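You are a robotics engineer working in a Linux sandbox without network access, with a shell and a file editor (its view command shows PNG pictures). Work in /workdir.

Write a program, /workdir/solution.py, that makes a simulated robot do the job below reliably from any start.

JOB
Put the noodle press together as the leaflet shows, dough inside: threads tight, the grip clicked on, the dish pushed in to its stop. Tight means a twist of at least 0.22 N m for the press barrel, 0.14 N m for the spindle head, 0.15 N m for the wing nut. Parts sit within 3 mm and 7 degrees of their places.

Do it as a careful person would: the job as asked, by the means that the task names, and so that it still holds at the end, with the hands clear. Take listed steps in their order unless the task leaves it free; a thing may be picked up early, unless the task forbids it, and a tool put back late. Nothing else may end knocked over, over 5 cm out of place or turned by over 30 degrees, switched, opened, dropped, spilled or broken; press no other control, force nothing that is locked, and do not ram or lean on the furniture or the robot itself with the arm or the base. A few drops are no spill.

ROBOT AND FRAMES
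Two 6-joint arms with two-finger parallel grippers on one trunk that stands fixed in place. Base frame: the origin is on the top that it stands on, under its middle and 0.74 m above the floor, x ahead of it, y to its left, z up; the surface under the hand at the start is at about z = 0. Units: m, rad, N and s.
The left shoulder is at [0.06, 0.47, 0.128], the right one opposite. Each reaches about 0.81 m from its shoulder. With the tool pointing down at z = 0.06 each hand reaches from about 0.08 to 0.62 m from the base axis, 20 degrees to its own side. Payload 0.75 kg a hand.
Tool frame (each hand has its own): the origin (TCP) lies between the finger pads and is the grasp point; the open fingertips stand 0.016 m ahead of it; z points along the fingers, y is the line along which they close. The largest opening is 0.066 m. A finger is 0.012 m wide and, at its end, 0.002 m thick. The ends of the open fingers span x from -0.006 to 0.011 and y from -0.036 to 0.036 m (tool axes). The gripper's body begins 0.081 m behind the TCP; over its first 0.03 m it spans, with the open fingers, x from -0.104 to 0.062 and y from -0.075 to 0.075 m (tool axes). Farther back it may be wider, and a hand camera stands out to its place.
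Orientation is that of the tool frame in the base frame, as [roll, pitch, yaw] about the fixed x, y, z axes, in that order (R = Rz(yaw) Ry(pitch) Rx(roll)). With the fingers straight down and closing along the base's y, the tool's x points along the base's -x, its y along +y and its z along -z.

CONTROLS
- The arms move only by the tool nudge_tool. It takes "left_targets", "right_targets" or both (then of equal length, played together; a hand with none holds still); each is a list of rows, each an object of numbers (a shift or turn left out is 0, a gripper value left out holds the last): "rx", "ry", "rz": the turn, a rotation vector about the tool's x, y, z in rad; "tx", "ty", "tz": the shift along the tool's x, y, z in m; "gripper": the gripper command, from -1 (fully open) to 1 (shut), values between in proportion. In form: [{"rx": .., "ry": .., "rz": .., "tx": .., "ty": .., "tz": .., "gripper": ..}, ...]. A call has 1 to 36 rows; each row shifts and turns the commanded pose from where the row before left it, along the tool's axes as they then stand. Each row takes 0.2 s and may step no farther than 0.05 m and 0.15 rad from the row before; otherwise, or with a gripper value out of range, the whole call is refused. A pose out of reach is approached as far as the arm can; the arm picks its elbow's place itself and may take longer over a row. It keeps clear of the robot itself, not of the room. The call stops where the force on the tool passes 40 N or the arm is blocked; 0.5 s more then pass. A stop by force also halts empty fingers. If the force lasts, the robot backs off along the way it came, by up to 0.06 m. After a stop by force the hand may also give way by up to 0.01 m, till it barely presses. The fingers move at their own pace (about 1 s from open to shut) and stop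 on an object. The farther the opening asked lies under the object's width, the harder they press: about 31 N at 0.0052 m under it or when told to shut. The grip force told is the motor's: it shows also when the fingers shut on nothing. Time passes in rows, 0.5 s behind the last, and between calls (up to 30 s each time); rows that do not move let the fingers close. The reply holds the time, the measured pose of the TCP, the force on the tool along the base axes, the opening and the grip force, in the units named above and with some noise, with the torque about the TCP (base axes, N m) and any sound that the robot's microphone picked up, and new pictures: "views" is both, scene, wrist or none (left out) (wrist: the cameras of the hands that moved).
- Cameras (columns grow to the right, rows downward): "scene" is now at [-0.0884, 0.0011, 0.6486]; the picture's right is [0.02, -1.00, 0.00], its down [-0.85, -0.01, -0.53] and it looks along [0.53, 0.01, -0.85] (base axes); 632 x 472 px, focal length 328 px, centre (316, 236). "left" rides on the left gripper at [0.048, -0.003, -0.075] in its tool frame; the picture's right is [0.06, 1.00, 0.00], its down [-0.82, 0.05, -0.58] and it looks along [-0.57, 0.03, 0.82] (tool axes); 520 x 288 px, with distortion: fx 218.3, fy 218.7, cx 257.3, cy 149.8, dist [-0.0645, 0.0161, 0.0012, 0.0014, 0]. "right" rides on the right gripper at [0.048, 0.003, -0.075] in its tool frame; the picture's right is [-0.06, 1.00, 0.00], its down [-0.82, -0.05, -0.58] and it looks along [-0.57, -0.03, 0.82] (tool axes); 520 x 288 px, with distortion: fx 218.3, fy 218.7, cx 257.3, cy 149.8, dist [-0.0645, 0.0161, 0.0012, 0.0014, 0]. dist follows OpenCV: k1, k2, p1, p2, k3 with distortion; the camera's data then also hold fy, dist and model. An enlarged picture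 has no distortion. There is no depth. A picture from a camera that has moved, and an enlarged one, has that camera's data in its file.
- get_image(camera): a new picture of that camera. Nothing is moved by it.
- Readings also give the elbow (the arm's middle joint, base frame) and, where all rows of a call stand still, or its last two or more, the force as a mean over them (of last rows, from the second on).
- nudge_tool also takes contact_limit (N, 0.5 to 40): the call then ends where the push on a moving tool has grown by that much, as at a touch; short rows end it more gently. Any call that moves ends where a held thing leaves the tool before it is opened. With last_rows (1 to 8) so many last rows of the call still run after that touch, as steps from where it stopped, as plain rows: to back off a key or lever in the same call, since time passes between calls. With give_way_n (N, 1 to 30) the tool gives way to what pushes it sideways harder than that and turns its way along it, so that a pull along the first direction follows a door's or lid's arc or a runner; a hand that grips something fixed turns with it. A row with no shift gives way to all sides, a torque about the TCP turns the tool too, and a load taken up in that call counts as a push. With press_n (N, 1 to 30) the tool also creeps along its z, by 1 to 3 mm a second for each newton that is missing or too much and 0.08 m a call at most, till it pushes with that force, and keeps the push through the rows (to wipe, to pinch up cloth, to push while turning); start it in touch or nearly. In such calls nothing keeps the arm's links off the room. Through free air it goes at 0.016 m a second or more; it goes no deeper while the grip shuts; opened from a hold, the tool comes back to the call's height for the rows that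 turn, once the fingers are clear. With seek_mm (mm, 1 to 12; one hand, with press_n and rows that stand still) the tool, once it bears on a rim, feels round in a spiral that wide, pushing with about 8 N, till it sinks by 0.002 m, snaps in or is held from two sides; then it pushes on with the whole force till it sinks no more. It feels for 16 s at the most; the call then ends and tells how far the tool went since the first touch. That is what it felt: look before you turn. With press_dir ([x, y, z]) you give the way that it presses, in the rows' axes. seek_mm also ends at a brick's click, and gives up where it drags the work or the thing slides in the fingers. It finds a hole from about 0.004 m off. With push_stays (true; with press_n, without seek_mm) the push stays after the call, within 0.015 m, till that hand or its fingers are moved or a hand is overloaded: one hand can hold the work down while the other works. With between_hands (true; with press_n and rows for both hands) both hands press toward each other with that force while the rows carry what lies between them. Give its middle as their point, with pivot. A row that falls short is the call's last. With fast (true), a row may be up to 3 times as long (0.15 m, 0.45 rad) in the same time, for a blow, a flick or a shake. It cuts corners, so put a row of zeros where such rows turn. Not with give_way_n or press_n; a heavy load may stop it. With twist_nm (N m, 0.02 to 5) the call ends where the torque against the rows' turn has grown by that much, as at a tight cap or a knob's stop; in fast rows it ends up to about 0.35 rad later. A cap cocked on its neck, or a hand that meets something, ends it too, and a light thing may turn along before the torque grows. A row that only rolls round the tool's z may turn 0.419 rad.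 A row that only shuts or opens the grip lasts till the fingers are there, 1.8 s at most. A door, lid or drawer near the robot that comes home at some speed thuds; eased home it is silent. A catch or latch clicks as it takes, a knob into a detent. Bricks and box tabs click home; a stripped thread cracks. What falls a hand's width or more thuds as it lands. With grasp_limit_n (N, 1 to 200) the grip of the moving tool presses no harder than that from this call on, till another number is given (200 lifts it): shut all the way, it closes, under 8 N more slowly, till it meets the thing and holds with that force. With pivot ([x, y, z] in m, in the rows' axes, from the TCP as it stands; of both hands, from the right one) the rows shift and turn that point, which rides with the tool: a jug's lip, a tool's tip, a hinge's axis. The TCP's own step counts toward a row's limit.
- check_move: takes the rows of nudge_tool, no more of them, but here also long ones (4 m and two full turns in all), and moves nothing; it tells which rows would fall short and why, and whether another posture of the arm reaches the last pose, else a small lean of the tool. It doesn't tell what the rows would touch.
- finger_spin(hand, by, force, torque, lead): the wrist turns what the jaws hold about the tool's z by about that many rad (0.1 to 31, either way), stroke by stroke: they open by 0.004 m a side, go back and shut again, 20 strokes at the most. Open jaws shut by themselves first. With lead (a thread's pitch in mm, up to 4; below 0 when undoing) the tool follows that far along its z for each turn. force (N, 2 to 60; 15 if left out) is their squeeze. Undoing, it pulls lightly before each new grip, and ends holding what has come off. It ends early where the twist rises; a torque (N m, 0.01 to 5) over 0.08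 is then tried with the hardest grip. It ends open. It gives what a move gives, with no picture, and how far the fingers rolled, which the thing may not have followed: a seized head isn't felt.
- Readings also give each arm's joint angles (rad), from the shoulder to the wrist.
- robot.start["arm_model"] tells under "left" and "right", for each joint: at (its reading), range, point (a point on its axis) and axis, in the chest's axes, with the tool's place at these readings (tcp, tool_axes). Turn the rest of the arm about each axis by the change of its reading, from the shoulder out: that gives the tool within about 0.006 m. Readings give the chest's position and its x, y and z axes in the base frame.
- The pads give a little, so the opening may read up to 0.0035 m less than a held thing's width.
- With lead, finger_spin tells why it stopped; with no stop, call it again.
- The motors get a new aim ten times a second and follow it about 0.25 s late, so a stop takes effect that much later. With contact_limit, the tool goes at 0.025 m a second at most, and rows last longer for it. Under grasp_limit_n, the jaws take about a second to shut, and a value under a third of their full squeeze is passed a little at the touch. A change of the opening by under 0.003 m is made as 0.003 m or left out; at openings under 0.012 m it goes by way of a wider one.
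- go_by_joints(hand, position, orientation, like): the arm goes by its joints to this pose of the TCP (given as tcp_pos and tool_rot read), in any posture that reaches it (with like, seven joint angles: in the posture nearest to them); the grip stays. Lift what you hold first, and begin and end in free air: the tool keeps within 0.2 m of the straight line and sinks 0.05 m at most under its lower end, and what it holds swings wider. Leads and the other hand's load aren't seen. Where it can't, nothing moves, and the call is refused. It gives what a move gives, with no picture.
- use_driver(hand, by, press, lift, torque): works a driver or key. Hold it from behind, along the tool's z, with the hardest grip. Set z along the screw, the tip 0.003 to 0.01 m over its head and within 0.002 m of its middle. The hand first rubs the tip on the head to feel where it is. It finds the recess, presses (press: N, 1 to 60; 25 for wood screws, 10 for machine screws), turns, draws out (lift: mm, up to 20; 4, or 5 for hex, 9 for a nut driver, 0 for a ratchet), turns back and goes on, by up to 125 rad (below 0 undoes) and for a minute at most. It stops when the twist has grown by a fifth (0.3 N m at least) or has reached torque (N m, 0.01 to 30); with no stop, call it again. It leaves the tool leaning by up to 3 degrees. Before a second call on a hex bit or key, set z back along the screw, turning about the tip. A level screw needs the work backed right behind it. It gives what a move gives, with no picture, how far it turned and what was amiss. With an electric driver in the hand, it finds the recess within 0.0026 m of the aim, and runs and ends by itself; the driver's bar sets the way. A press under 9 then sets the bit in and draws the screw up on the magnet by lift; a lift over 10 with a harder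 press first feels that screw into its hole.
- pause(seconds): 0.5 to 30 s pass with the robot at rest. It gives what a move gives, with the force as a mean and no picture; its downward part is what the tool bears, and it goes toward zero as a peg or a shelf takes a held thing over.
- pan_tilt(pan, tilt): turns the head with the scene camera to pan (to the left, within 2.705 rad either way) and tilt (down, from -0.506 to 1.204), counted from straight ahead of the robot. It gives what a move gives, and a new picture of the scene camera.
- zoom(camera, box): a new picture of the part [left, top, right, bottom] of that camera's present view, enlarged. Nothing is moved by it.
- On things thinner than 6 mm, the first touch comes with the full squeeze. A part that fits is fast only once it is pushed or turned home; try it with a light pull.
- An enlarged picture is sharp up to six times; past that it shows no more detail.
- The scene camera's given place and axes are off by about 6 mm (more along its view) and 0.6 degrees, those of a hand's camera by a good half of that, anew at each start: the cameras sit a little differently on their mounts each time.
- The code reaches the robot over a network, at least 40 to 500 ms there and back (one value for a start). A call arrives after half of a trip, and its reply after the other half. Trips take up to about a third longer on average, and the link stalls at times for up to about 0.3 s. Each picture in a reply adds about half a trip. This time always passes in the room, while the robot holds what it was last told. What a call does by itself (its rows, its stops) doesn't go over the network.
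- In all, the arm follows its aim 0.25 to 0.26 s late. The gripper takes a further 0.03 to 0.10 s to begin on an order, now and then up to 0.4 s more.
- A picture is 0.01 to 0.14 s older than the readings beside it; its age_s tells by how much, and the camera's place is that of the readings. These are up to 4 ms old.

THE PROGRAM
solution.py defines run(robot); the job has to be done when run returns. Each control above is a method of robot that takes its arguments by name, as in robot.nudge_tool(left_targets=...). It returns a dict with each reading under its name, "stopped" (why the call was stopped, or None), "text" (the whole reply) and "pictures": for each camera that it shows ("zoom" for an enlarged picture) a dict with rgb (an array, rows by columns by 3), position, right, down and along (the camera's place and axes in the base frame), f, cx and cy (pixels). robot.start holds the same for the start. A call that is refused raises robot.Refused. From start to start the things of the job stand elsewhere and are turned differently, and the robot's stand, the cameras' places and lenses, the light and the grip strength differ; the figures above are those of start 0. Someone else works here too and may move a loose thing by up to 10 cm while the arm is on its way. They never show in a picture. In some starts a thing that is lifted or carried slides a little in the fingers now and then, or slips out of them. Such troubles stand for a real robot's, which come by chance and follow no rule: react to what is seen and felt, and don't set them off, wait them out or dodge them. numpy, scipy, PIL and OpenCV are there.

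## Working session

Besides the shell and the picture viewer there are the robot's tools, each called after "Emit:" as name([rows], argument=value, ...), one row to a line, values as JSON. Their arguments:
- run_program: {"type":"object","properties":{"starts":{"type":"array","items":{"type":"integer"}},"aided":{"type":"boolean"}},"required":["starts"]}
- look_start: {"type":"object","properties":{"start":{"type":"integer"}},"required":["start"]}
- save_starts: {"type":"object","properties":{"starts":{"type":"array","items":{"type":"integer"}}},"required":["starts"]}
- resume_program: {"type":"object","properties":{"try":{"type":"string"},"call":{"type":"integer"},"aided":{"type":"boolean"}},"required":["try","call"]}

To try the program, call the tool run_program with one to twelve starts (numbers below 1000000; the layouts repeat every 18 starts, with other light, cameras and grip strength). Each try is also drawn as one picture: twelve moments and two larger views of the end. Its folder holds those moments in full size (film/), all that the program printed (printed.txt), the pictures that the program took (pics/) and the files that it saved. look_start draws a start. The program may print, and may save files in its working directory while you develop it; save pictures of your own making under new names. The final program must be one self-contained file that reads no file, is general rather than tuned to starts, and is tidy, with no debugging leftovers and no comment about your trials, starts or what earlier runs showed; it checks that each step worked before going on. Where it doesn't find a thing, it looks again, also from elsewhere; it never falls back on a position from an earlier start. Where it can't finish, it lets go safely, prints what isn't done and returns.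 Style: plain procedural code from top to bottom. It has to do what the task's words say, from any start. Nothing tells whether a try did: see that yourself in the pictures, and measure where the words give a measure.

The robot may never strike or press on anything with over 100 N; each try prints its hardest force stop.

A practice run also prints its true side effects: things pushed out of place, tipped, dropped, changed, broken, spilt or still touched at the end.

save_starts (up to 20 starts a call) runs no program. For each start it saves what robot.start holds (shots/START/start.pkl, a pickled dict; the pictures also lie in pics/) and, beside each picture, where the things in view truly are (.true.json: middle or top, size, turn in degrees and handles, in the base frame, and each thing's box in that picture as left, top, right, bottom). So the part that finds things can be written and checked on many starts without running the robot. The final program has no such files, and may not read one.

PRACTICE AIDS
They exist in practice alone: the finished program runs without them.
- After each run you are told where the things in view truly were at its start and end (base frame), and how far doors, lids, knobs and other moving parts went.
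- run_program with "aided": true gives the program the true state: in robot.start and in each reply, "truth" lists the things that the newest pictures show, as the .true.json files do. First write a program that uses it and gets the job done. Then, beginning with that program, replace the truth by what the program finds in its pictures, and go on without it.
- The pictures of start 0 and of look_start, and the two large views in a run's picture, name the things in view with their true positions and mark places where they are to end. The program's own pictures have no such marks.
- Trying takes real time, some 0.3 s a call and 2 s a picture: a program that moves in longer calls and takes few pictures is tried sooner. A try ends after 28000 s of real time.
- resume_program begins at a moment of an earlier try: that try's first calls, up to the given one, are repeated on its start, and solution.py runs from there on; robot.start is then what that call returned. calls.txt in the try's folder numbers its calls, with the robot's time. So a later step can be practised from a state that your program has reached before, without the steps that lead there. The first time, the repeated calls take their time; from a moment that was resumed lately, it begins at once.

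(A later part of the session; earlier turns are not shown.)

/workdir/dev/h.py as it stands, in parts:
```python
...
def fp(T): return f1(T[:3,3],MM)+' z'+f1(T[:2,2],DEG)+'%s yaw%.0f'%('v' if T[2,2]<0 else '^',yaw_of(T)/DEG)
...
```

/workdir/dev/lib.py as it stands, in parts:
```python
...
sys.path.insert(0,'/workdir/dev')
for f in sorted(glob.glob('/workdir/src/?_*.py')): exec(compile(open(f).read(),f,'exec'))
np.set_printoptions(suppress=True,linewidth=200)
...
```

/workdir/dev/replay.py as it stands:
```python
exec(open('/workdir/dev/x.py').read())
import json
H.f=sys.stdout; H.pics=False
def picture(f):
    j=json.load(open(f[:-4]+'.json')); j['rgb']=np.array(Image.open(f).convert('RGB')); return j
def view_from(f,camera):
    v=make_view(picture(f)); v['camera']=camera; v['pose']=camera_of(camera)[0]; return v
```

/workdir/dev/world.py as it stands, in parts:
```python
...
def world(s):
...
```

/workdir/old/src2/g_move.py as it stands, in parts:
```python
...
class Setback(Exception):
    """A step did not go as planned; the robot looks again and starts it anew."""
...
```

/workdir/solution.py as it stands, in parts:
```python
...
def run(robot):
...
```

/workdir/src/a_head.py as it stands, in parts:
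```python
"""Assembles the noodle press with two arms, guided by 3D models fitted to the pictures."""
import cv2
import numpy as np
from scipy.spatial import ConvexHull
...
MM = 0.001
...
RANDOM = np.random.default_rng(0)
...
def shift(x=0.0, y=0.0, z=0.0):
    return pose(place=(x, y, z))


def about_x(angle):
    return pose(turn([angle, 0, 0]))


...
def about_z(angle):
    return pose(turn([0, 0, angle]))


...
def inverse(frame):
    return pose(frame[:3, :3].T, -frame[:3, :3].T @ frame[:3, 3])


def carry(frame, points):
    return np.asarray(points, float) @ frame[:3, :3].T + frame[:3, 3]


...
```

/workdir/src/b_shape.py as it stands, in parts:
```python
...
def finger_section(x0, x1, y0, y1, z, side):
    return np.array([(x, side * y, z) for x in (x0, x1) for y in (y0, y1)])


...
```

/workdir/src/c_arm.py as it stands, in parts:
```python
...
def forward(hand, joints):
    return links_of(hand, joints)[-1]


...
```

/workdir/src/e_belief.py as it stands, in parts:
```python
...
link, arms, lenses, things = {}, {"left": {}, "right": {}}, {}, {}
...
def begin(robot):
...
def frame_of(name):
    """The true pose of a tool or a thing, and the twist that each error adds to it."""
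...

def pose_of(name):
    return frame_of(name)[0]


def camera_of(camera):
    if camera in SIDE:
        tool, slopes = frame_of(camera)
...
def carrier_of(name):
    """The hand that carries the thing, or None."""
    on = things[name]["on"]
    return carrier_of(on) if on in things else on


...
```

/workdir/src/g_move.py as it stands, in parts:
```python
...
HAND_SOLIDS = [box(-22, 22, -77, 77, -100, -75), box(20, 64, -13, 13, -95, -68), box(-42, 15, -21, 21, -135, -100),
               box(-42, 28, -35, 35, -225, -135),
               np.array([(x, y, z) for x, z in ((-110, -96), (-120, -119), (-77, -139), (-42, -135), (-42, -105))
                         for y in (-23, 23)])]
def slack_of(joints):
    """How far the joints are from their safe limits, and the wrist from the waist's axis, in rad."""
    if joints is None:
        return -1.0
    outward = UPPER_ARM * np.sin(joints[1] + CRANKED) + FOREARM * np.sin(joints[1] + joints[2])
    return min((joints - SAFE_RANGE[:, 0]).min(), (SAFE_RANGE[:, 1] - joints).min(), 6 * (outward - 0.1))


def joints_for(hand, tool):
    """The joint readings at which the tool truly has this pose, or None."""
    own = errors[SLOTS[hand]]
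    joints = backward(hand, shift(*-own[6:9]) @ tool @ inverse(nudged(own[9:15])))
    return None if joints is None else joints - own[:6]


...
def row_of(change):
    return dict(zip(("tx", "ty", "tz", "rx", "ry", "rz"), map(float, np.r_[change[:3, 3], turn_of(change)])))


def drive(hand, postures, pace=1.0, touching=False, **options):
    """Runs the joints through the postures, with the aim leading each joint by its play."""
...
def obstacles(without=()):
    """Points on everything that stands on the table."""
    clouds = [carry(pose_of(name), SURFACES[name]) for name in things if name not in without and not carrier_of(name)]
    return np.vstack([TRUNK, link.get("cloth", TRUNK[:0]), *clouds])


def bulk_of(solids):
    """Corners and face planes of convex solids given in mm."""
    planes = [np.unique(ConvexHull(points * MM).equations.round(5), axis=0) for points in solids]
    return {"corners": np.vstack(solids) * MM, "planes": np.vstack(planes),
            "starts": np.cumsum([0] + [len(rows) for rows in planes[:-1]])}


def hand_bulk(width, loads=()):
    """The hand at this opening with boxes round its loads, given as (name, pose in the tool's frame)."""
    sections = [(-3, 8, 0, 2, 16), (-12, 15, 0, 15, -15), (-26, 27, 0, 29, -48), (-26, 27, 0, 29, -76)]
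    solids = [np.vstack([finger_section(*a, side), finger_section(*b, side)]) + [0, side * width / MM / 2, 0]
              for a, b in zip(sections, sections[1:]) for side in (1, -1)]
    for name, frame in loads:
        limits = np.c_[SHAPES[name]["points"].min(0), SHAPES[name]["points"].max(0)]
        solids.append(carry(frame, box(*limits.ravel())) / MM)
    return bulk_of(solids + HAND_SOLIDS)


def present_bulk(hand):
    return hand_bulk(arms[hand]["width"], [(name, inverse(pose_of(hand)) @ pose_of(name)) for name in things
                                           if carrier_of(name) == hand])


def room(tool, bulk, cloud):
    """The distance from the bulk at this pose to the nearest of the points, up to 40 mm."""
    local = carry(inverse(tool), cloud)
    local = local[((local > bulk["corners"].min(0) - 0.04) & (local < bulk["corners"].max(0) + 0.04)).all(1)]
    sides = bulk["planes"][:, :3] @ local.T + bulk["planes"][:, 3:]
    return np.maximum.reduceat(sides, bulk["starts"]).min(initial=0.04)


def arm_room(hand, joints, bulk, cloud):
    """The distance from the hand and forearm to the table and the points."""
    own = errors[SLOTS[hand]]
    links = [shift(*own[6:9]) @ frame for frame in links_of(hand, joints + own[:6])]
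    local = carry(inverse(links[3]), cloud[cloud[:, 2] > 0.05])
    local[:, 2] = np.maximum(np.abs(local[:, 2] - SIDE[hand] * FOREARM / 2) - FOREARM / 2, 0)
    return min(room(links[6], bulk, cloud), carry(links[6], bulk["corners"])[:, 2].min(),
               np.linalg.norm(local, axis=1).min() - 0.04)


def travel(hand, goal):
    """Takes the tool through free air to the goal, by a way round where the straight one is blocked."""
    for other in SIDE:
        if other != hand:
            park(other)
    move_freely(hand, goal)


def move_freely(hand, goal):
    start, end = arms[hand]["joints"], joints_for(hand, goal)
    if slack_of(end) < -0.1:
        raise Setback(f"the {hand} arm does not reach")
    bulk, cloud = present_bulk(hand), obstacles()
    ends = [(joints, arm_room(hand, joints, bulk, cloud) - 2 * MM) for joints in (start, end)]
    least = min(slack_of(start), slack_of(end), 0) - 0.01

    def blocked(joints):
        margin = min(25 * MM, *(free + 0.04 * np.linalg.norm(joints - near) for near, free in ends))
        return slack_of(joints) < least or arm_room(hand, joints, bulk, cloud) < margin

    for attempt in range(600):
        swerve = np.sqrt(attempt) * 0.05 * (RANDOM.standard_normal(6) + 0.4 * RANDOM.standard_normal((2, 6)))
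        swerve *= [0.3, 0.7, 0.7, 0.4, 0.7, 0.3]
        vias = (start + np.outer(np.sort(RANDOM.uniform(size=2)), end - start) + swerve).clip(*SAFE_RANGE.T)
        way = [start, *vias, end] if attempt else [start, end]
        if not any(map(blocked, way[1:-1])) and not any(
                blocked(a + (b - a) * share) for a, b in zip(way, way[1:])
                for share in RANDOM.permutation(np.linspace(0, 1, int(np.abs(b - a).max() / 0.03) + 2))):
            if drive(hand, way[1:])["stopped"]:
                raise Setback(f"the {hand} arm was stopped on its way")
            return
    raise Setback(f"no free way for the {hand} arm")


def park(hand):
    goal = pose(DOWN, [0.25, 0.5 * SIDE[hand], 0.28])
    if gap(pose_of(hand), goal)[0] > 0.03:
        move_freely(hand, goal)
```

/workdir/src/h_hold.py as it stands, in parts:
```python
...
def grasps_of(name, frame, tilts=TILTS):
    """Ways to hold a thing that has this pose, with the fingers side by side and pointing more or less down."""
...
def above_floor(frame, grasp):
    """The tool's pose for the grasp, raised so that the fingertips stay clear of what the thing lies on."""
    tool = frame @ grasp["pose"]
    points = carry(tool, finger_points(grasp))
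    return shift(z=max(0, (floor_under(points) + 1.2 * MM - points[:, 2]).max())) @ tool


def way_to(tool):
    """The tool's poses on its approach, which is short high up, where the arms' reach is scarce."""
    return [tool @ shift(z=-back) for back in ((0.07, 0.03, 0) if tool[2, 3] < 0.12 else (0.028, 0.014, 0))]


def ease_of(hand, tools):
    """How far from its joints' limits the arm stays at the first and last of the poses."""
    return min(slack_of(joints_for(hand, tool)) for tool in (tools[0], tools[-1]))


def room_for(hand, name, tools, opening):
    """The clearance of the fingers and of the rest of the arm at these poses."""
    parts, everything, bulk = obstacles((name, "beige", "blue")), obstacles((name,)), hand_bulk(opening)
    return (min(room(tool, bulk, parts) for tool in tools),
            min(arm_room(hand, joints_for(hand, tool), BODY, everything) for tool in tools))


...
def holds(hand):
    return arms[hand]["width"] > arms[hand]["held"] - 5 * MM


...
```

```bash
def best_stand_pose():
    """Where the stand serves best, counting the arms' reach and the parts that have to be moved or passed over."""
    frame, options = pose_of("stand"), []
    goals = [shift(x, y, frame[2, 3]) @ about_z(yaw_of(frame) + turned * DEG) for x in np.arange(0.2, 0.41, 0.015)
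             for y in np.arange(-0.17, 0.17, 0.0125) for turned in (0, 20, -20)]
    least_gap = min(board_gap(carry(frame, PLATE)), 15 * MM)
    for goal in [frame] + [goal for goal in goals if gap(frame, goal)[0] > 0.02 + 0.2 * gap(frame, goal)[1]]:
        cost = sum(min(reach_costs(name, goal).values()) for name in TOOL_HEIGHTS)
        if np.isfinite(cost):
            squeeze = least_gap - board_gap(swept(goal))
            if squeeze < 25 * MM:
                far, angle = gap(frame, goal)
                options.append((cost + 70 * max(0, squeeze) + 0.7 * (far > MM) + 2 * far + angle, goal))
    best = (np.inf, None)
    for cost, goal in sorted(options, key=lambda option: option[0]):
        if cost >= best[0] - 0.1:
            break
        cost += sum(0.6 if pose_of(name)[2, 2] > 0.8 else 0.2 for name in in_the_way(goal))
        if cost < best[0]:
            built = {**dict.fromkeys(SEATS), "stand": goal, "barrel": goal @ shift(z=0.045), "head": goal @ shift(z=0.103)}
            cost += min(supposing(built, dish_cost, hand) + 1.5 * (hand != nearest_hand("dish")) for hand in SIDE)
        if cost < best[0] and (goal is frame or pull_for(goal)):
            best = (cost, goal)
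    if best[1] is None:
        raise Setback("there is no good place for the stand")
    return best[1]


def clear_away(name, goal):
    costs = reach_costs(name, goal) if name in TOOL_HEIGHTS else {nearest_hand(name): 0}
    hands = [min(costs, key=costs.get)]
    move_on(name, hands, lambda frame: picks(name, frame, grasps_of(name, frame, [0]), hands, 1))


def drag_stand(goal):
    grasp = pull_for(goal)
    if grasp is None:
        raise Setback("no arm can pull the stand")
    take("stand", grasp)
    settle(grasp["hand"], tool_for("stand", shift(z=3 * MM) @ goal), 6 * MM, 3)
    let_go("stand", None, 1, 1)
    believe("stand", resting("stand", pose_of("stand")), None, [3, 3, 0.3], [0.1, 0.1, 3])
    if not spot("stand", grasp["hand"], [3, 3, 0], [0, 0, 2]):
        link["missed"] = "stand"
        raise Setback("the stand did not follow the hand")


def place_stand():
    for _ in range(4):
        goal = best_stand_pose()
        zone = np.vstack([circle(radius, 0) for radius in (50, 90)]) * MM + goal[:3, 3]
        link["reserved"] = np.vstack([zone, swept(goal)])[:, :2]
        for _ in range(10):
            for name in in_the_way(goal)[:1]:
                clear_away(name, goal)
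        if gap(goal, pose_of("stand"))[0] < 0.01:
            return
        drag_stand(goal)
        review()
    raise Setback("the stand does not get to its place")


# ---------------------------------------------------------------- putting parts on

def bring(name, yaws):
    """Fetches the part and holds it over its entry; returns its turn."""
    fetch(name, *readiness(name, yaws))
    hand = carrier_of(name)
    yaw = best_yaw(name, hand, inverse(things[name]["local"]), yaws)[1]
    if yaw is None:
        raise Setback(f"the {name} cannot be put on as it is held")
    travel(hand, tool_for(name, way_in(name, yaw)[0]))
    check_hold(name)
    return yaw


def line_up(name, place):
    """Holds the part at the pose that the function gives, correcting by what the hand's camera shows."""
    hand = carrier_of(name)
    settle(hand, tool_for(name, place()))
    look(hand, np.vstack([points_of(name, 0.015), place()[:3, 3] - 0.02 * UP]))
    if not holds(hand):
        raise Setback(f"the {name} has left the fingers")


def lower(name, yaws):
    """Brings the part and lowers it along its axis till it bears on the press."""
    yaw, (_, _, entry, release, _) = bring(name, yaws), SEATS[name]
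    hand = carrier_of(name)
    for over in (8, 4):
        line_up(name, lambda: seat_of(name, entry + over, yaw))
    settle(hand, tool_for(name, seat_of(name, entry + 3, yaw)))
    lowest = release - (0 if name in ("die", "dough") else 4)
    for height in np.linspace(entry + 3, lowest, int((entry + 3 - lowest) / 6) + 2)[1:]:
        glide(hand, tool_for(name, seat_of(name, height, yaw)), touching=True)
    return hand


def release_on(name, drop=0.0):
    """Lets the part go on the press and looks how it sits."""
    hand, base = carrier_of(name), SEATS[name][0]
    let_go(name, base, [0.7, 0.7, 1], 1.5, 0.03)
    things[name]["local"] = shift(z=-drop * MM) @ things[name]["local"]
    return spot(name, hand, [0.7, 0.7, 1], [1, 1, 1])


def require(name, good):
    """Gives the part up as loose unless it sits well."""
    if not good:
        side, up, tilt = misfit_of(name)
        reattach(name, None, 1, 1)
        raise Setback(f"the {name} does not sit in its place: {side:.1f} mm aside, {up:.1f} mm up, {tilt:.1f} degrees")


def seated(name, highest=1.8):
    side, up, tilt = misfit_of(name)
    return side < 2.2 and -2.5 < up < highest and tilt < 5


def put_die():
    lower("die", ALL_ROUND)
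    require("die", release_on("die", 2.5) and seated("die"))


def put_dough():
    hand = lower("dough", ALL_ROUND)
    held = holds(hand)
    let_go("dough", "barrel", 1, 1, 0.03)
    believe("dough", seat_of("dough", SEATS["dough"][4]), "barrel", [0.7, 0.7, 1], 1)
    seen = spot("dough", hand, 0.5, 1)
    log("dough", held, seen, misfit_of("dough"))


def find_square(hand):
    """Turns the head's frame to the square on its spindle, as the hand's camera shows it from two sides."""
    scores, angles = 0, np.arange(90) * DEG
    for side in (0, -0.4 * np.sign(roll_of(hand))):
        glide(hand, pose_of(hand) @ about_z(side))
        look(hand, points_of("head", 0.02))
        view = snapshot(hand, carry(pose_of("head"), [[0, 0, 0.045], [0, 0, 0.08]]))
        stud = {"model": {**SHAPES["head"], "hulls": SHAPES["head"]["hulls"][-1:]}, "pose": pose_of("head")}
        outlines = [outline(view, {"model": SQUARE, "pose": stud["pose"] @ about_z(angle)}, [stud], 3.0)[1:]
                    for angle in angles]
        edges = [edges_across(view, pixels, normals, 4) for pixels, normals in outlines]
        scores += np.array([(np.sqrt(strengths) * np.exp(-0.5 * (offsets / 1.8) ** 2)).max(1).mean()
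                            for offsets, strengths in edges])
    log("square", np.argmax(scores), scores.max(), np.median(scores))
    believe("head", pose_of("head") @ about_z(angles[np.argmax(scores)]), "barrel", 0.3, 0.3)


def put_crank():
    grasp = turning_grasp("head", SIDE, 0.0)
    set_jaws(grasp["hand"], OPEN)
    travel(grasp["hand"], way_to(grasp["tool"])[0])
    find_square(grasp["hand"])
    lower("crank", crank_yaws())
    require("crank", release_on("crank") and seated("crank"))


def put_grip():
    hand = lower("grip", ALL_ROUND)
    down = pose_of(hand)[:3, :3].T @ -UP
    for force in (12, 20, 28):
        reply = call("nudge_tool", **{hand + "_targets": [{}] * 12}, press_n=force, press_dir=list(map(float, down)))
        arms[hand]["aim"] = arms[hand]["joints"]
        if "click" in reply["text"]:
            break
    require("grip", release_on("grip") and seated("grip"))


def put_dish():
    side, up, _ = misfit_of("dish")
    if side < DISH_ENTRY - SEATS["dish"][1] and abs(up) < 3:
        options = picks("dish", pose_of("dish"), grasps_of("dish", pose_of("dish"), TILTS[np.abs(TILTS) < 0.6]), SIDE)
        if not options:
            raise Setback("no arm can get at the dish")
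        take("dish", options[0])
        yaw = np.pi * (pose_of("dish")[:3, 0] @ pose_of("stand")[:3, 0] < 0)
    else:
        yaw = bring("dish", [0, np.pi])
        for height in (10, 2):
            line_up("dish", lambda: lane_at(DISH_ENTRY, height, yaw))
    hand, start = carrier_of("dish"), (inverse(pose_of("stand")) @ pose_of("dish"))[0, 3] / MM
    for x in np.linspace(start, SEATS["dish"][1] - 6, int(start / 20) + 2)[1:]:
        glide(hand, tool_for("dish", lane_at(x, 0.5, yaw)), touching=True)
    require("dish", release_on("dish") and seated("dish"))


# ---------------------------------------------------------------- screwing

def roll_of(hand, joints=None):
    """The wrist's roll; it grows as the tool turns a thread tight."""
    return -SIDE[hand] * (arms[hand]["joints"] if joints is None else joints)[5]


def roll(hand, angle, step, sink=0.0, **options):
    """Turns the tool about its axis while it sinks along it; returns the reply and the angle that it turned."""
    arm, count, before = arms[hand], int(abs(angle) / step - 0.01) + 1, roll_of(hand)
    reply = call("nudge_tool", **{hand + "_targets": [{"rz": angle / count, "tz": sink / count}] * count}, **options)
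    aim = backward(hand, forward(hand, arm["aim"]) @ about_z(angle) @ shift(z=sink))
    arm["aim"] = arm["joints"] if reply["stopped"] or aim is None else aim
    return reply, roll_of(hand) - before


def turning_grasp(name, hands, wanted=-2.7):
    """A grasp straight along the part's axis, with the wrist's roll as near the wanted one as can be."""
    point, width, force = HOLDS[name]
    frame, options = seat_of(name, SEATS[name][4] + misfit_of(name)[1]), []
    azimuths = yaw_of(pose_of(name)) - yaw_of(frame) + np.pi / 2 + np.arange(0, 6.28, np.pi if name == "nut" else 0.1)
    for hand in hands:
        for azimuth in azimuths:
            tool = frame @ grasp_at(point, azimuth) @ shift(x=PINCH[0])
            ease = ease_of(hand, way_to(tool))
            if ease > -0.05:
                options.append({"hand": hand, "tool": tool, "pose": inverse(pose_of(name)) @ tool, "force": force,
                                "cost": abs(roll_of(hand, joints_for(hand, tool)) - wanted) - 3 * min(ease, 0.25),
                                "width": width * MM, "open": min(OPEN, (width + 16) * MM)})
    if not options:
        raise Setback(f"no arm can turn the {name}")
    return min(options, key=lambda option: option["cost"])


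def tighten(hand, twist):
    """Turns on in small steps till the wrist bears this twist; tells whether it came to that."""
    return any(roll(hand, 0.008, 1)[0][hand + "_wrist_torque"][2] > twist for _ in range(20))


def screw(name):
    """Turns the part down its thread stroke by stroke, and tightens it."""
    pitch, tight = THREADS[name]
    grasp, turned, friction, margin = turning_grasp(name, SIDE), 0.0, 0.15, 2.0
    hand, base = grasp["hand"], SEATS[name][0]
    approach(name, grasp)
    for stroke in range(14):
        grasp = turning_grasp(name, [hand])
        drive(hand, [joints_for(hand, grasp["tool"])], 2.5 if stroke else 1)
        settle(hand, grasp["tool"], MM, 3)
        pinch(name, grasp, 0, grasp["force"])
        if turned < 3:
            glide(hand, shift(z=-3 * MM) @ pose_of(hand), touching=True)
        reply = {"stopped": None}
        while not reply["stopped"] and roll_of(hand) < 2.6:
            step = 0.15 if turned < 11.5 else 0.03
            angle = min(2.75 - roll_of(hand), 35 * step, 11.7 - turned if turned < 11.5 else 1)
            reply, done = roll(hand, angle, step, angle * pitch * MM / (2 * np.pi), twist_nm=0.15)
            turned += done
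        firm = reply["stopped"] and tighten(hand, friction + margin * tight)
        reattach(name, base, [0.3, 0.3, 1], [0.5, 0.5, 3])
        set_jaws(hand, grasp["open"])
        require(name, spot(name, hand, [0.3, 0.3, 1], [0.5, 0.5, 2]) and seated(name, 12))
        log("screw", name, turned, firm, misfit_of(name))
        if firm and seated(name):
            withdraw(hand, 0.03 * UP)
            return
        if reply["stopped"]:
            margin = max(margin - 0.3, 1.3)
    raise Setback(f"the {name} does not get tight")


def screw_on(name):
    if not seated(name, 12):
        lower(name, ALL_ROUND)
        require(name, release_on(name) and seated(name, 12))
    reattach(name, SEATS[name][0], 0.7, 1)
    screw(name)
E
cat > src/j_run.py <<'E'


# ---------------------------------------------------------------- looking round and recovering

def locate(views, name):
    """Searches the views for a thing; if it is not found, what was believed of it stands."""
    riders = {other: things.pop(other) for other in SEATS if name == "stand" and things.get(other, {}).get("on")}
    before = pose_of(name) if name in things else None
    found = find(views, name)
    if not found and before is not None:
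        believe(name, before, None, [2, 2, 0.5], 2)
    things.update(riders)
    return found


def search(name):
    """Looks for a thing with the hands' cameras, from several places."""
    for x, y, heading in ((0.2, 0.12, -10), (0.3, 0.3, -60), (0.3, 0.3, 40), (0.28, 0.2, -140), (0.3, 0.4, 150)):
        for hand, side in SIDE.items():
            travel(hand, shift(x, side * y, 0.23) @ about_z(side * heading * DEG) @ DOWN)
            look(hand)
            views = [snapshot(hand)]
            if "palette" not in lenses[hand]:
                lenses[hand]["palette"] = palette_of(views)
            if locate(views, name):
                return True
    return False


def review():
    """Takes the arms out of the way and makes sure where all loose things are."""
    for hand in SIDE:
        park(hand)
    views, seen, missed = survey(), {}, link.pop("missed", None)
    for view in views:
        seen |= observe(view, [body_of(name) for name in things if name != "leaflet"])
    for name in SHAPES:
        loose = name in things and name != "leaflet" and things[name]["on"] is None
        if name not in things or loose and (name == missed or not (name in seen or spot(name, "scene", 1.5, 2))):
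            if not locate(views, name) and name == missed and name != "stand":
                del things[name]
    for name in ("stand", *SEATS):
        if name not in things and not locate(views, name) and not search(name):
            raise Setback(f"the {name} is not to be seen")


def calibrate():
    """Looks at the table from several postures, which tells the filter each arm's errors."""
    for hand, side in SIDE.items():
        for x, y, z, heading, tilt in ((0.22, 0.2, 0.2, -20, 0), (0.25, 0.3, 0.2, -70, 15), (0.3, 0.15, 0.18, 30, -15),
                                       (0.22, 0.1, 0.16, 0, 0)):
            travel(hand, shift(x, side * y, z) @ about_z(side * heading * DEG) @ about_y(tilt * DEG) @ DOWN)
            look(hand)


def put_away(name):
    """Lowers a held part onto a free place till it touches, however it sits in the fingers."""
    hand = carrier_of(name)
    withdraw(hand, 0.04 * UP, 0.6)
    spots, frame = free_spots(name), pose_of(name)
    frame = shift(*-points_of(name).mean(0) * [1, 1, 0]) @ shift(z=-points_of(name)[:, 2].min()) @ frame
    costs = np.linalg.norm(spots[:, :2] - [0.27, 0.25 * SIDE[hand]], axis=1) - 5 * np.minimum(spots[:, 3], 0.07)
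    for x, y, z, _ in spots[np.argsort(costs)][:40]:
        for heading in np.array([0, 60, -60, 120, -120, 180]) * DEG:
            tool = tool_for(name, shift(x, y, z) @ about_z(heading) @ frame)
            tools = [shift(z=0.04) @ tool, tool]
            if ease_of(hand, tools) > 0.1 and min(room_for(hand, name, tools, OPEN)) > 7 * MM:
                travel(hand, tools[0])
                glide(hand, shift(z=-4 * MM) @ tool, 0.3, touching=True)
                let_go(name, None, 3, 5)
                link["missed"] = name
                return
    raise Setback(f"there is no free place for the {name}")


def free_hands():
    """Lets go of whatever is held and draws the hands back."""
    for hand in SIDE:
        for name in [name for name in things if things[name]["on"] == hand]:
            if name == "stand" or name == "dish" and abs(misfit_of(name)[1]) < 4 and misfit_of(name)[0] < 80:
                let_go(name, None, 3, 3)
                believe(name, resting(name, pose_of(name)), None, [3, 3, 0.3], [0.1, 0.1, 3])
            elif holds(hand):
                put_away(name)
            else:
                del things[name]
        if pose_of(hand)[2, 3] < 0.24:
            set_jaws(hand, min(OPEN, arms[hand]["width"] + 18 * MM))
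            withdraw(hand, -0.05 * pose_of(hand)[:3, 2])


# ---------------------------------------------------------------- the job

STEPS = {"looking round": calibrate, "placing the stand": place_stand, "the die": put_die,
         "the barrel": lambda: screw_on("barrel"), "the dough": put_dough, "the head": lambda: screw_on("head"),
         "the crank": put_crank, "the wing nut": lambda: screw_on("nut"), "the grip": put_grip, "the dish": put_dish}


def carry_out(title, step):
    """Does a step, starting it anew after a setback; tells whether it got done."""
    for attempt in range(8):
        try:
            if attempt:
                free_hands()
            review()
            step()
            return True
        except Setback as reason:
            print(f"{title}: {reason}")
    return False


def run(robot):
    begin(robot)
    call("pan_tilt", pan=0.0, tilt=1.05)
    left = list(STEPS)
    while left and carry_out(left[0], STEPS[left[0]]):
        left.pop(0)
    try:
        free_hands()
        for hand in SIDE:
            park(hand)
    except Setback as reason:
        print(f"clearing the hands: {reason}")
    print("Not done: " + ", ".join(left) if left else "The noodle press is put together.")
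E
cat > dev/dry.py <<'E'
# dry run of the planner with perfect execution
exec(open('/workdir/dev/world.py').read())
import traceback
V=len(sys.argv)>2 and sys.argv[2]=='v'
out=[]
def drive(hand,postures,pace=1.0,touching=False,**o):
    arms[hand]['joints']=arms[hand]['aim']=postures[-1]; return {'stopped':None}
def set_jaws(hand,width,force=200): arms[hand]['width']=width
_pinch=pinch
def pinch(name,grasp,width,force):
    arms[grasp['hand']]['width']=arms[grasp['hand']]['held']=grasp['width']; believe(name,pose_of(name),grasp['hand'],1,1)
def look(*a): return dict.fromkeys(things,1)
def review():
    for h in SIDE: park(h)
def find_square(hand): believe('head',pose_of('head')@about_z(RANDOM.uniform(0,1.57)),'barrel',.3,.3)
def call(c,**k): return {'text':'click','stopped':None}
def screw(name):
    g=turning_grasp(name,SIDE); approach(name,g); believe(name,seat_of(name,SEATS[name][4]),SEATS[name][0],1,1)
def release_on(name,drop=0):
    let_go(name,SEATS[name][0],1,1,0.03); F=pose_of(name); y=yaw_of(F)-yaw_of(pose_of(SEATS[name][0]))
    believe(name,seat_of(name,SEATS[name][4 if name not in THREADS else 3],y),SEATS[name][0],1,1); return True
def log(*a): pass
_take=take
def take(name,g):
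    out.append('%s:%s%+.0f(%.1f)'%(name,g['hand'][0].upper(),g['tilt']/DEG,g['cost'])); _take(name,g)
_sd=set_down
def set_down(name,F):
    out.append('>(%.0f,%.0f%s)'%(*F[:2,3]/0.01,'' if F[2,2]>0.9 else ' LYING')); _sd(name,F)
_ds=drag_stand
def drag_stand(goal):
    y=yaw_of(pose_of('stand')); sq=board_gap(swept(goal)); _ds(goal); out.append('>(%.0f,%.0f %+.0f gap%.0f)'%(*goal[:2,3]/MM,wrap(yaw_of(goal)-y)/DEG,sq/MM)); ims.append(topmap(330,link['reserved']))
ims=[]; labels=[]
for s in eval(sys.argv[1]):
    world(s); out.clear(); t=time.process_time(); n0=len(ims); slow=[]
    for h in SIDE: arms[h]['joints']=joints_for(h,pose(DOWN,[0.25,0.5*SIDE[h],0.28]))
    for title,step in STEPS.items():
        t1=time.process_time()
        try: review(); step()
        except Setback as e: out.append('!!! %s: %s'%(title,e)); break
        if time.process_time()-t1>6: slow.append('%s %.0fs'%(title,time.process_time()-t1))
    if len(ims)==n0: ims.append(topmap(330))
    labels+=[str(s)]*(len(ims)-n0)
    print(s,' '.join(out).replace(' >','>'),'| %.0fs'%(time.process_time()-t),slow,flush=True)
grid(ims,'/tmp/dry%s.png'%eval(sys.argv[1])[0],3,1,labels=labels)
E
timeout 550 python dev/dry.py "[0,8]"
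```

```text
0 stand:R-15(0.3)>(215,-20 +0 gap58) die:L+0(0.0) barrel:L+0(0.0) dough:L+0(0.6) head:L+40(1.4)>(46,30) head:L+0(0.0) crank:R+0(0.0) nut:R+70(0.9)>(40,-29 LYING) nut:R-55(0.3)>(40,-28) nut:R+0(0.1) grip:R-110(0.7)>(29,-21 LYING) grip:R-50(0.2)>(30,-26) grip:R+0(0.0) dish:R+0(1.3) !!! the dish: no free way for the right arm | 73s ['placing the stand 36s', 'the crank 8s']
8 die:L+0(0.0) barrel:L+45(0.7)>(46,42) barrel:L+0(0.0) dough:L+0(0.3) head:L-55(0.3)>(32,32) head:L+0(0.0) crank:R+15(0.1)>(11,14) crank:L+0(0.0) nut:R+45(1.0)>(14,12) !!! the wing nut: no free way for the right arm | 31s ['placing the stand 7s']
```

```bash
cd /workdir; python - <<'E'
s=open('src/g_move.py').read()
a=s.index('def move_freely'); b=s.index('def park')
s=s[:a]+'''def free_way(start, end, clear):
    """Postures from start to end with clear legs between them, grown at random from both ends; or None."""
    if clear(start, end):
        return [start, end]
    trees = [[start]], [[end]]
    for attempt in range(500):
        own, other = trees[attempt % 2], trees[1 - attempt % 2]
        way = own[RANDOM.integers(min(len(own), 1 + attempt // 30))]
        step = way[-1] + RANDOM.uniform(0.1, 0.5) * RANDOM.standard_normal(6) * [0.4, 0.7, 0.7, 0.5, 0.7, 0.7]
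        if clear(way[-1], step):
            own.append(way + [step])
            for partner in sorted(other, key=lambda branch: np.linalg.norm(branch[-1] - step))[:2]:
                if clear(step, partner[-1]):
                    return (own[-1] + partner[::-1])[::-1 if attempt % 2 else 1]
    return None


def move_freely(hand, goal):
    start, end = arms[hand]["joints"], joints_for(hand, goal)
    if slack_of(end) < -0.1:
        raise Setback(f"the {hand} arm does not reach")
    bulk, cloud = present_bulk(hand), obstacles()
    ends = [(joints, arm_room(hand, joints, bulk, cloud) - 2 * MM) for joints in (start, end)]
    least = min(slack_of(start), slack_of(end), 0) - 0.01

    def blocked(joints):
        needed = min(margin, *(free + 0.04 * np.linalg.norm(joints - near) for near, free in ends))
        return slack_of(joints) < least or arm_room(hand, joints, bulk, cloud) < needed

    def clear(a, b):
        shares = RANDOM.permutation(np.linspace(0, 1, int(np.abs(b - a).max() / 0.03) + 2))
        return not any(blocked(a + (b - a) * share) for share in (1, *shares))

    for margin in (25 * MM, 14 * MM, 7 * MM):
        way = free_way(start, end, clear)
        if way:
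            if drive(hand, way[1:])["stopped"]:
                raise Setback(f"the {hand} arm was stopped on its way")
            return
    raise Setback(f"no free way for the {hand} arm")


'''+s[b:]
s=s.replace('''def hand_bulk(width, loads=()):
    """The hand at this opening with boxes round its loads, given as (name, pose in the tool's frame)."""
    sections = [(-3, 8, 0, 2, 16), (-12, 15, 0, 15, -15), (-26, 27, 0, 29, -48), (-26, 27, 0, 29, -76)]
    solids = [np.vstack([finger_section(*a, side), finger_section(*b, side)]) + [0, side * width / MM / 2, 0]
              for a, b in zip(sections, sections[1:]) for side in (1, -1)]
    for name, frame in loads:
        limits = np.c_[SHAPES[name]["points"].min(0), SHAPES[name]["points"].max(0)]
        solids.append(carry(frame, box(*limits.ravel())) / MM)
    return bulk_of(solids + HAND_SOLIDS)


def present_bulk(hand):
    return hand_bulk(arms[hand]["width"], [(name, inverse(pose_of(hand)) @ pose_of(name)) for name in things
                                           if carrier_of(name) == hand])
''','''def hand_solids(width):
    sections = [(-3, 8, 0, 2, 16), (-12, 15, 0, 15, -15), (-26, 27, 0, 29, -48), (-26, 27, 0, 29, -76)]
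    return HAND_SOLIDS + [np.vstack([finger_section(*a, side), finger_section(*b, side)]) + [0, side * width / MM / 2, 0]
                          for a, b in zip(sections, sections[1:]) for side in (1, -1)]


@functools.cache
def hand_bulk(width):
    return bulk_of(hand_solids(width))


def present_bulk(hand):
    """The hand as it is, with a box round what it holds."""
    solids = hand_solids(arms[hand]["width"])
    for name in things:
        if carrier_of(name) == hand:
            limits = np.c_[SHAPES[name]["points"].min(0), SHAPES[name]["points"].max(0)]
            solids.append(carry(inverse(pose_of(hand)) @ pose_of(name), box(*limits.ravel())) / MM)
    return bulk_of(solids)
''')
open('src/g_move.py','w').write(s)
s=open('src/a_head.py').read()
s=s.replace('import cv2\n','import functools\n\nimport cv2\n',1)
open('src/a_head.py','w').write(s)
E
python -c "
import sys; sys.argv=['x','[0]']
import cProfile,pstats
cProfile.run(open('dev/dry.py').read(),'/tmp/p')
pstats.Stats('/tmp/p').sort_stats('cumtime').print_stats(28)" | cut -c1-330 | grep -v "^$" | sed 's#/workdir/src/##' | head -40; python --version
```

```text
0 stand:R+15(0.3)>(215,-20 +0 gap58) die:L+0(0.0) barrel:L+0(0.0) dough:L+0(0.6) head:L+40(1.4)>(44,28) head:L+0(0.0) crank:R+0(0.0) nut:R+70(0.9)>(41,-25 LYING) nut:R-55(0.3)>(40,-24) nut:R+0(0.0) grip:R+110(0.8)>(32,-22 LYING) grip:R-55(0.2)>(30,-22) grip:R+0(0.0) dish:R+0(1.2) | 94s ['placing the stand 52s', 'the crank 9s', '
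Sun Dec 27 12:48:18 2026    /tmp/p
         42335533 function calls (36961216 primitive calls) in 96.087 seconds
   Ordered by: cumulative time
   List reduced from 2583 to 28 due to restriction <28>
   ncalls  tottime  percall  cumtime  percall filename:lineno(function)
    422/1    0.012    0.000   96.089   96.089 {built-in method builtins.exec}
        1    0.001    0.001   52.190   52.190 i_steps.py:213(place_stand)
        2    0.051    0.026   50.957   25.478 i_steps.py:166(best_stand_pose)
     1986    0.246    0.000   39.650    0.020 i_steps.py:44(best_yaw)
     2222    0.047    0.000   38.995    0.018 h_hold.py:67(room_for)
97374/68249    0.112    0.000   38.961    0.001 {built-in method builtins.min}
        8    0.001    0.000   30.809    3.851 i_steps.py:230(bring)
    19360    9.623    0.000   30.645    0.002 g_move.py:150(room)
    92/88    0.003    0.000   28.159    0.320 e_belief.py:114(supposing)
       92    0.001    0.000   27.851    0.303 i_steps.py:87(dish_cost)
     1932    0.016    0.000   27.562    0.014 i_steps.py:89(<genexpr>)
   145205    0.145    0.000   27.534    0.000 e_belief.py:87(pose_of)
160704/145205    1.895    0.000   27.389    0.000 e_belief.py:72(frame_of)
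    12682    3.256    0.000   23.147    0.002 g_move.py:158(arm_room)
      126    0.001    0.000   22.050    0.175 i_steps.py:186(<genexpr>)
   160704    1.134    0.000   22.020    0.000 e_belief.py:66(twist_slopes)
        7    0.001    0.000   21.398    3.057 i_steps.py:251(lower)
     8900    0.035    0.000   17.396    0.002 h_hold.py:70(<genexpr>)
     2133    0.015    0.000   17.069    0.008 {built-in method builtins.sum}
    16728    0.037    0.000   17.054    0.001 i_steps.py:173(<genexpr>)
    14637    0.608    0.000   16.998    0.001 i_steps.py:141(reach_costs)
        8    0.000    0.000   15.289    1.911 h_hold.py:292(fetch)
     8900    0.041    0.000   13.520    0.002 h_hold.py:71(<genexpr>)
    19360   13.134    0.001   13.134    0.001 {method 'reduceat' of 'numpy.ufunc' objects}
       51    0.003    0.000   12.210    0.239 g_move.py:193(move_freely)
        5    0.000    0.000   11.594    2.319 h_hold.py:285(move_on)
       51    0.023    0.000   11.550    0.226 g_move.py:176(free_way)
Python 3.13.15
```

```bash
cd /workdir; python - <<'E'
s=open('src/g_move.py').read()
s=s.replace('''    return {"corners": np.vstack(solids) * MM, "planes": np.vstack(planes),
            "starts": np.cumsum([0] + [len(rows) for rows in planes[:-1]])}
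''','''    corners, most = np.vstack(solids) * MM, max(map(len, planes))
    return {"corners": corners, "low": corners.min(0) - 0.03, "high": corners.max(0) + 0.03,
            "planes": np.float32([np.resize(rows, (most, 4)) for rows in planes]).transpose(1, 0, 2).copy()}
''')
a=s.index('def room('); b=s.index('def arm_room')
s=s[:a]+'''def room(tool, bulk, cloud):
    """The distance from the bulk at this pose to the nearest of the points, up to 30 mm."""
    local = np.float32(inverse(tool)[:3, :3] @ cloud.T + inverse(tool)[:3, 3:])
    local = local[:, ((local > bulk["low"][:, None]) & (local < bulk["high"][:, None])).all(0)]
    sides = bulk["planes"] @ np.vstack([local, np.ones_like(local[:1])])
    return float(sides.max(0).min(initial=0.03))


'''+s[b:]
open('src/g_move.py','w').write(s)
s=open('src/e_belief.py').read()
s=s.replace('''def pose_of(name):
    return frame_of(name)[0]
''','''def pose_of(name):
    if name in SIDE:
        return frame_of(name)[0]
    on, local = things[name]["on"], things[name]["local"]
    return pose_of(on) @ local if on else local.copy()
''')
open('src/e_belief.py','w').write(s)
E
(timeout 570 python dev/dry.py "range(0,9)" > /tmp/d0.txt 2>&1 &) ; timeout 570 python dev/dry.py "range(9,18)" > /tmp/d1.txt 2>&1; sleep 20; cat /tmp/d0.txt /tmp/d1.txt
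```

```text
0 stand:R+15(0.3)>(215,-20 +0 gap58) die:L+0(0.0) barrel:L+0(0.0) dough:L+0(0.6) head:L+40(1.4)>(44,28) head:L+0(0.0) crank:R+0(0.0) nut:R+70(0.9)>(41,-25 LYING) nut:R-55(0.3)>(40,-24) nut:R+0(0.0) grip:R+110(0.8)>(32,-22 LYING) grip:R-55(0.2)>(30,-22) grip:R+0(0.0) dish:R+0(1.2) | 39s ['placing the stand 24s']
1 grip:R-90(0.1)>(27,-23 LYING) stand:R-15(0.3)>(200,-7 +0 gap42) die:L+0(0.0) barrel:L-55(1.8)>(38,40) barrel:L+0(0.0) dough:L+0(0.4) head:L+0(0.0) crank:L+0(0.4) nut:R-70(2.4)>(44,-28) nut:R+0(0.1) grip:R-55(0.2)>(28,-22) grip:R+0(0.0) dish:R+0(1.2) | 39s ['placing the stand 15s', 'the crank 8s', 'the dish 8s']
2 stand:L-15(0.3)>(320,68 +0 gap31) die:L+15(0.3) barrel:L-55(1.1)>(38,46) barrel:L+0(0.0) dough:L+0(0.3) head:L+0(0.0) crank:L+0(0.1) nut:R+90(0.1)>(11,9 LYING) nut:R-55(0.3)>(12,10) nut:L+0(0.1) grip:L+70(0.4)>(11,9 LYING) grip:L-55(0.2)>(12,10) grip:L+0(0.0) dish:R-15(0.8) | 35s ['placing the stand 22s']
3 stand:R+0(0.0)>(200,-20 +0 gap20) die:L+15(0.6) barrel:L+0(0.0) dough:L+0(0.4) head:L-55(0.2)>(42,24) head:L+0(0.0) !!! the crank: no arm can get at the crank | 20s ['placing the stand 14s']
4 die:R+15(0.3) barrel:L-55(1.2)>(16,0) barrel:R+0(0.0) dough:L+15(0.0)>(16,-2) dough:R+0(0.3) !!! the head: no arm can get at the head | 14s []
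5 stand:R+15(0.3)>(200,-20 +0 gap17) die:L+30(0.8) barrel:L-55(1.3)>(40,14) barrel:L+0(0.0) dough:L+0(0.5) head:L-55(0.6)>(34,24) head:L+0(0.0) crank:R-110(0.1)>(61,-38 LYING) crank:R-55(0.2)>(54,-49) crank:R+0(0.0) nut:R-70(1.2)>(46,-48) nut:R+0(0.0) grip:R-55(0.2)>(42,-22) grip:R+0(0.0) dish:R+30(1.5) | 27s ['placing the stand 14s']
6 crank:L-55(0.9)>(35,-18) stand:L+0(0.3)>(200,-7 +0 gap14) die:L+0(0.2) barrel:L+0(0.0) dough:L+0(0.3) head:L-55(0.5)>(42,36) head:L+0(0.0) crank:R+0(0.1) nut:R-70(2.8)>(30,-22) nut:R+0(0.1) grip:L-135(2.8)>(36,-10 LYING) grip:R+45(0.3)>(34,-14) grip:R+0(0.0) dish:R+0(1.0) !!! the dish: no free way for the right arm | 39s ['placing the stand 17s']
7 nut:R+90(0.1)>(39,-17 LYING) stand:L-15(0.3)>(200,-7 +0 gap27) die:L+0(0.0) barrel:L-90(0.0)>(38,40 LYING) barrel:L-55(0.3)>(38,38) barrel:L+0(0.0) dough:L+0(0.3) head:L+0(0.0) crank:R+0(0.1) nut:R-55(1.4)>(38,-18) nut:R+0(0.1) grip:R+90(0.0)>(42,-22 LYING) grip:R-55(0.6)>(40,-22) grip:R+0(0.0) dish:R+0(1.1) | 27s ['placing the stand 16s']
8 die:L+0(0.0) barrel:L-50(0.6)>(46,42) barrel:L+0(0.0) dough:L+0(0.3) head:L-55(0.3)>(32,32) head:L+0(0.0) crank:R+15(0.0)>(11,14) crank:L+0(0.0) nut:R+45(1.0)>(14,12) nut:L+0(0.0) grip:R-55(1.3)>(14,8) grip:L+0(0.0) dish:R-15(1.1) | 14s []
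9 die:L+0(0.2)>(18,18) crank:R+0(0.8)>(33,-22) !!! placing the stand: no arm can get at the grip | 21s []
10 nut:L-55(0.4)>(12,-20) stand:L-22(0.5)>(200,-20 +0 gap29) die:L+0(0.0) barrel:L+0(0.0) dough:L+0(0.4) head:L-55(0.7)>(44,38) head:L+0(0.0) !!! the crank: no arm can get at the crank | 31s ['placing the stand 24s']
11 nut:L+45(1.0)>(12,-18) grip:R-55(0.5)>(34,-16) stand:L+0(0.3)>(200,-7 +0 gap25) die:L+15(0.8) barrel:L-55(1.4)>(38,38) barrel:L+0(0.0) dough:L+0(0.4) !!! the head: no arm can get at the head | 19s ['placing the stand 13s']
12 crank:R+0(0.0)>(17,-22) stand:R+0(0.0)>(200,-20 +0 gap26) die:L+15(0.8) barrel:L+45(0.4)>(30,28) barrel:L+0(0.0) dough:L+0(0.5) head:L+0(0.0) crank:R+0(0.0) nut:R-70(1.5)>(36,-28) nut:R+0(0.0) grip:R-110(0.9)>(45,-25 LYING) grip:R-55(0.5)>(44,-26) grip:R+0(0.0) dish:R+0(1.1) | 25s ['placing the stand 15s']
13 stand:L+0(0.0)>(380,105 +0 gap41) die:L+0(0.0) barrel:L+0(0.0) dough:L+0(0.3) head:L-55(0.2)>(42,40) head:L+0(0.0) crank:R+0(0.0)>(15,8) crank:L+0(0.1) nut:R-55(0.5)>(16,6) nut:L+0(0.2) grip:R-55(0.2)>(16,2) grip:L+0(0.0) dish:R-15(1.2) | 35s ['placing the stand 26s']
14 nut:R-90(0.0)>(42,-19 LYING) stand:R+15(0.3)>(200,-20 +0 gap17) die:L+0(0.4) barrel:L-90(0.0)>(28,14 LYING) barrel:L+45(0.8)>(28,16) barrel:L+0(0.0) dough:L+0(0.5) head:L-55(0.3)>(42,24) head:L+0(0.0) crank:R+0(0.0) nut:R-55(0.4)>(38,-18) nut:R+0(0.0) grip:R-90(0.0)>(23,-21 LYING) grip:R-55(0.2)>(24,-20) grip:R+0(0.2) dish:R+0(1.6) | 34s ['placing the stand 17s']
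15 die:L+0(0.0)>(22,18) crank:R+90(0.0)>(38,-17 LYING) stand:L-22(0.5)>(200,-20 +0 gap32) die:L+0(0.0) barrel:L-55(1.6)>(20,18) barrel:L+0(0.0) dough:L+0(0.5) head:L+40(0.9)>(48,34) head:L+0(0.0) crank:R-55(0.2)>(43,-16) crank:R+0(0.0) nut:R-55(0.6)>(36,-22) nut:R+0(0.0) grip:R+90(0.0)>(26,-20 LYING) grip:R-55(0.2)>(26,-20) grip:R+0(0.0) dish:R+0(1.5) | 42s ['placing the stand 27s']
16 die:L+0(0.0) barrel:L-55(0.8)>(38,44) barrel:L+0(0.0) dough:L+30(1.1) head:L+0(0.0) crank:R+0(0.0)>(12,7) crank:L+0(0.5) nut:R-70(2.3)>(12,10) nut:L+0(0.5) grip:L-55(0.8)>(18,4) grip:L+0(0.0) dish:R-15(1.1) | 29s ['placing the stand 20s']
17 nut:L+90(0.1)>(21,19 LYING) stand:L+0(0.0)>(200,5 +0 gap17) die:L+0(0.3) barrel:L-55(0.7)>(38,46) barrel:L+0(0.0) dough:L+0(0.3) head:L+0(0.0) crank:R+0(0.3) nut:L-55(0.5)>(22,20) nut:L+0(0.2) grip:R+45(0.3)>(42,-40) grip:R+0(0.0) dish:R+0(1.1) | 23s ['placing the stand 12s']
```

```bash
cd /workdir; cat > /tmp/t.py <<'E'
exec(open('/workdir/dev/world.py').read())
for s,n,gone in ((3,'crank',[]),(10,'crank',['nut']),(4,'head',['barrel']),(11,'head',['barrel','dough']),(9,'grip',[])):
    world(s); link['reserved']=np.zeros((0,2))
    for g in gone: del things[g]
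    F=pose_of(n); print(s,n,fp(F),'zz %.2f'%F[2,2])
    for g in grasps_of(n,F):
        for h in SIDE:
            t=above_floor(F,g); e=ease_of(h,way_to(t))
            if e>0:
                f,b=room_for(h,n,way_to(t),g['open'])
                print('   ',h[0],'t%.0f az%.0f e%.2f lift%.1f f%.1f b%.1f'%(g['tilt']/DEG,g['azimuth']/DEG,e,gap(t,F@g['pose'])[0]/MM,f/MM,b/MM),end=';')
    print()
E
python /tmp/t.py | cut -c1-900
cat > solution.py <<'E'
exec(open('/workdir/dev/x.py').read())
def run(robot):
    begin(robot)
    for h in SIDE: park(h)
    h='right'
    for yaw,y,z in ((180,-0.05,0.03),(0,-0.05,0.03),(0,-0.09,0.03),(90,-0.05,0.03),(180,0.0,0.03),(180,-0.11,0.03)):
        travel(h,shift(0.25,y,0.12)@about_z(yaw*DEG-0.001*0)@about_x(0)@about_z(-np.pi)@about_z(np.pi)@about_x(np.pi)) if slack_of(joints_for(h,shift(0.25,y,0.12)@about_z(yaw*DEG)@about_x(np.pi)))>0 else print('skip',yaw)
        T=[forward(h,arms[h]['aim'])]+[shift(x,y,z)@about_z(yaw*DEG)@about_x(np.pi) for x in np.arange(0.22,0.03,-0.01)]
        r=robot.check_move(right_targets=[row_of(inverse(a)@b) for a,b in zip(T,T[1:])])
        bulk=hand_bulk(0.02); print(yaw,y,[round(room(t,bulk,TRUNK)/MM) for t in T[1:]]); print('  ',r['text'][:330].replace('\n',' | '))
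E
```

```text
3 crank [281.0 -293.5 13.2] z[4.0 27.0]^ yaw170 zz 0.88
    r t0 az0 e0.56 lift8.9 f11.9 b30.0;    r t15 az0 e0.66 lift10.2 f12.6 b30.0;    r t30 az0 e0.62 lift11.3 f12.6 b30.0;    r t40 az0 e0.55 lift11.9 f12.6 b27.9;    r t45 az0 e0.51 lift12.2 f12.0 b16.4;    r t-15 az0 e0.42 lift11.9 f11.8 b30.0;    r t-30 az0 e0.28 lift10.4 f9.7 b30.0;    r t-40 az0 e0.19 lift9.3 f10.0 b22.6;    r t-45 az0 e0.14 lift8.7 f10.2 b16.8;    r t0 az180 e0.56 lift9.0 f12.3 b30.0;    r t15 az180 e0.42 lift11.2 f12.9 b30.0;    r t30 az180 e0.29 lift9.2 f11.3 b30.0;    r t40 az180 e0.19 lift7.7 f11.8 b15.4;    r t45 az180 e0.15 lift6.9 f11.8 b7.2;    r t-15 az180 e0.66 lift10.8 f12.5 b30.0;    r t-30 az180 e0.62 lift12.5 f11.4 b30.0;    r t-40 az180 e0.55 lift13.5 f12.9 b30.0;    r t-45 az180 e0.52 lift13.9 f12.7 b28.1;
10 crank [288.4 -153.9 -0.0] z[-1.2 0.4]^ yaw-119 zz 1.00
    r t50 az0 e0.02 lift6.8 f2.3 b-2.5;    l t-40 az0 e0.11 lift9.2 f2.7 b30.0;    l t-45 az0 e0.14 lift9.2 f1.2 b28.7;    l t-50 az0 e0.15 lift9.2 f-0.4 b20.0;    r t0 az180 e0.70 lift6.3 f14.0 b30.0;    r t15 az180 e0.61 lift7.1 f10.2 b30.0;    r t30 az180 e0.26 lift7.4 f5.7 b30.0;    l t40 az180 e0.11 lift7.2 f1.5 b16.0;    r t40 az180 e0.00 lift7.2 f1.5 b16.0;    l t45 az180 e0.14 lift7.1 f0.2 b4.1;    l t50 az180 e0.15 lift6.9 f-6.4 b-6.4;    r t-15 az180 e0.34 lift7.9 f16.9 b30.0;
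4 head [321.2 160.6 39.6] z[55.1 -15.7]v yaw74 zz -0.01
    l t55 az90 e0.05 lift0.0 f27.9 b27.9;    l t70 az90 e0.29 lift0.0 f30.0 b30.0;    l t90 az90 e0.40 lift0.0 f30.0 b30.0;    l t110 az90 e0.46 lift0.0 f30.0 b30.0;    l t130 az90 e0.28 lift0.0 f30.0 b30.0;    l t135 az90 e0.31 lift0.0 f30.0 b24.4;    l t-55 az270 e0.04 lift0.0 f-14.9 b-14.9;    l t-70 az270 e0.40 lift0.0 f11.4 b11.4;    l t-90 az270 e0.81 lift0.0 f30.0 b30.0;    l t-110 az270 e0.46 lift0.0 f30.0 b30.0;    l t-130 az270 e0.28 lift0.0 f30.0 b30.0;    l t-135 az270 e0.31 lift0.0 f30.0 b30.0;
11 head [366.7 239.1 36.0] z[-47.4 32.1]^ yaw-124 zz 0.00
    l t70 az90 e0.27 lift0.0 f30.0 b30.0;    l t90 az90 e0.74 lift0.0 f30.0 b30.0;    l t110 az90 e0.47 lift0.0 f30.0 b30.0;    l t130 az90 e0.02 lift0.0 f12.2 b12.2;
9 grip [346.8 -104.3 11.4] z[56.3 -9.9]^ yaw80 zz 0.06
    r t50 az88 e0.14 lift7.0 f-5.8 b30.0;    r t55 az88 e0.27 lift6.8 f-5.5 b30.0;    r t70 az88 e0.51 lift5.9 f-3.4 b30.0;    r t90 az88 e0.64 lift4.4 f-4.4 b30.0;    r t110 az88 e0.66 lift5.2 f-7.1 b30.0;    l t130 az88 e0.15 lift5.0 f-10.3 b16.8;    r t130 az88 e0.66 lift5.0 f-10.3 b16.8;    l t135 az88 e0.16 lift4.8 f-10.3 b4.2;    r t135 az88 e0.64 lift4.8 f-10.3 b4.2;    r t-50 az268 e0.13 lift5.2 f-12.5 b-12.5;    r t-55 az268 e0.26 lift5.2 f-6.1 b-4.0;    r t-70 az268 e0.50 lift5.0 f-4.2 b24.9;    r t-90 az268 e0.64 lift4.6 f-4.3 b30.0;    r t-110 az268 e0.66 lift6.4 f-6.2 b30.0;    l t-130 az268 e0.15 lift7.1 f-10.3 b12.9;    r t-130 az268 e0.67 lift7.1 f-10.3 b12.9;    l t-135 az268 e0.16 lift7.1 f-10.3 b10.8;    r t-135 az268 e0.65 lift7.1 f-10.3 b10.8;
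```

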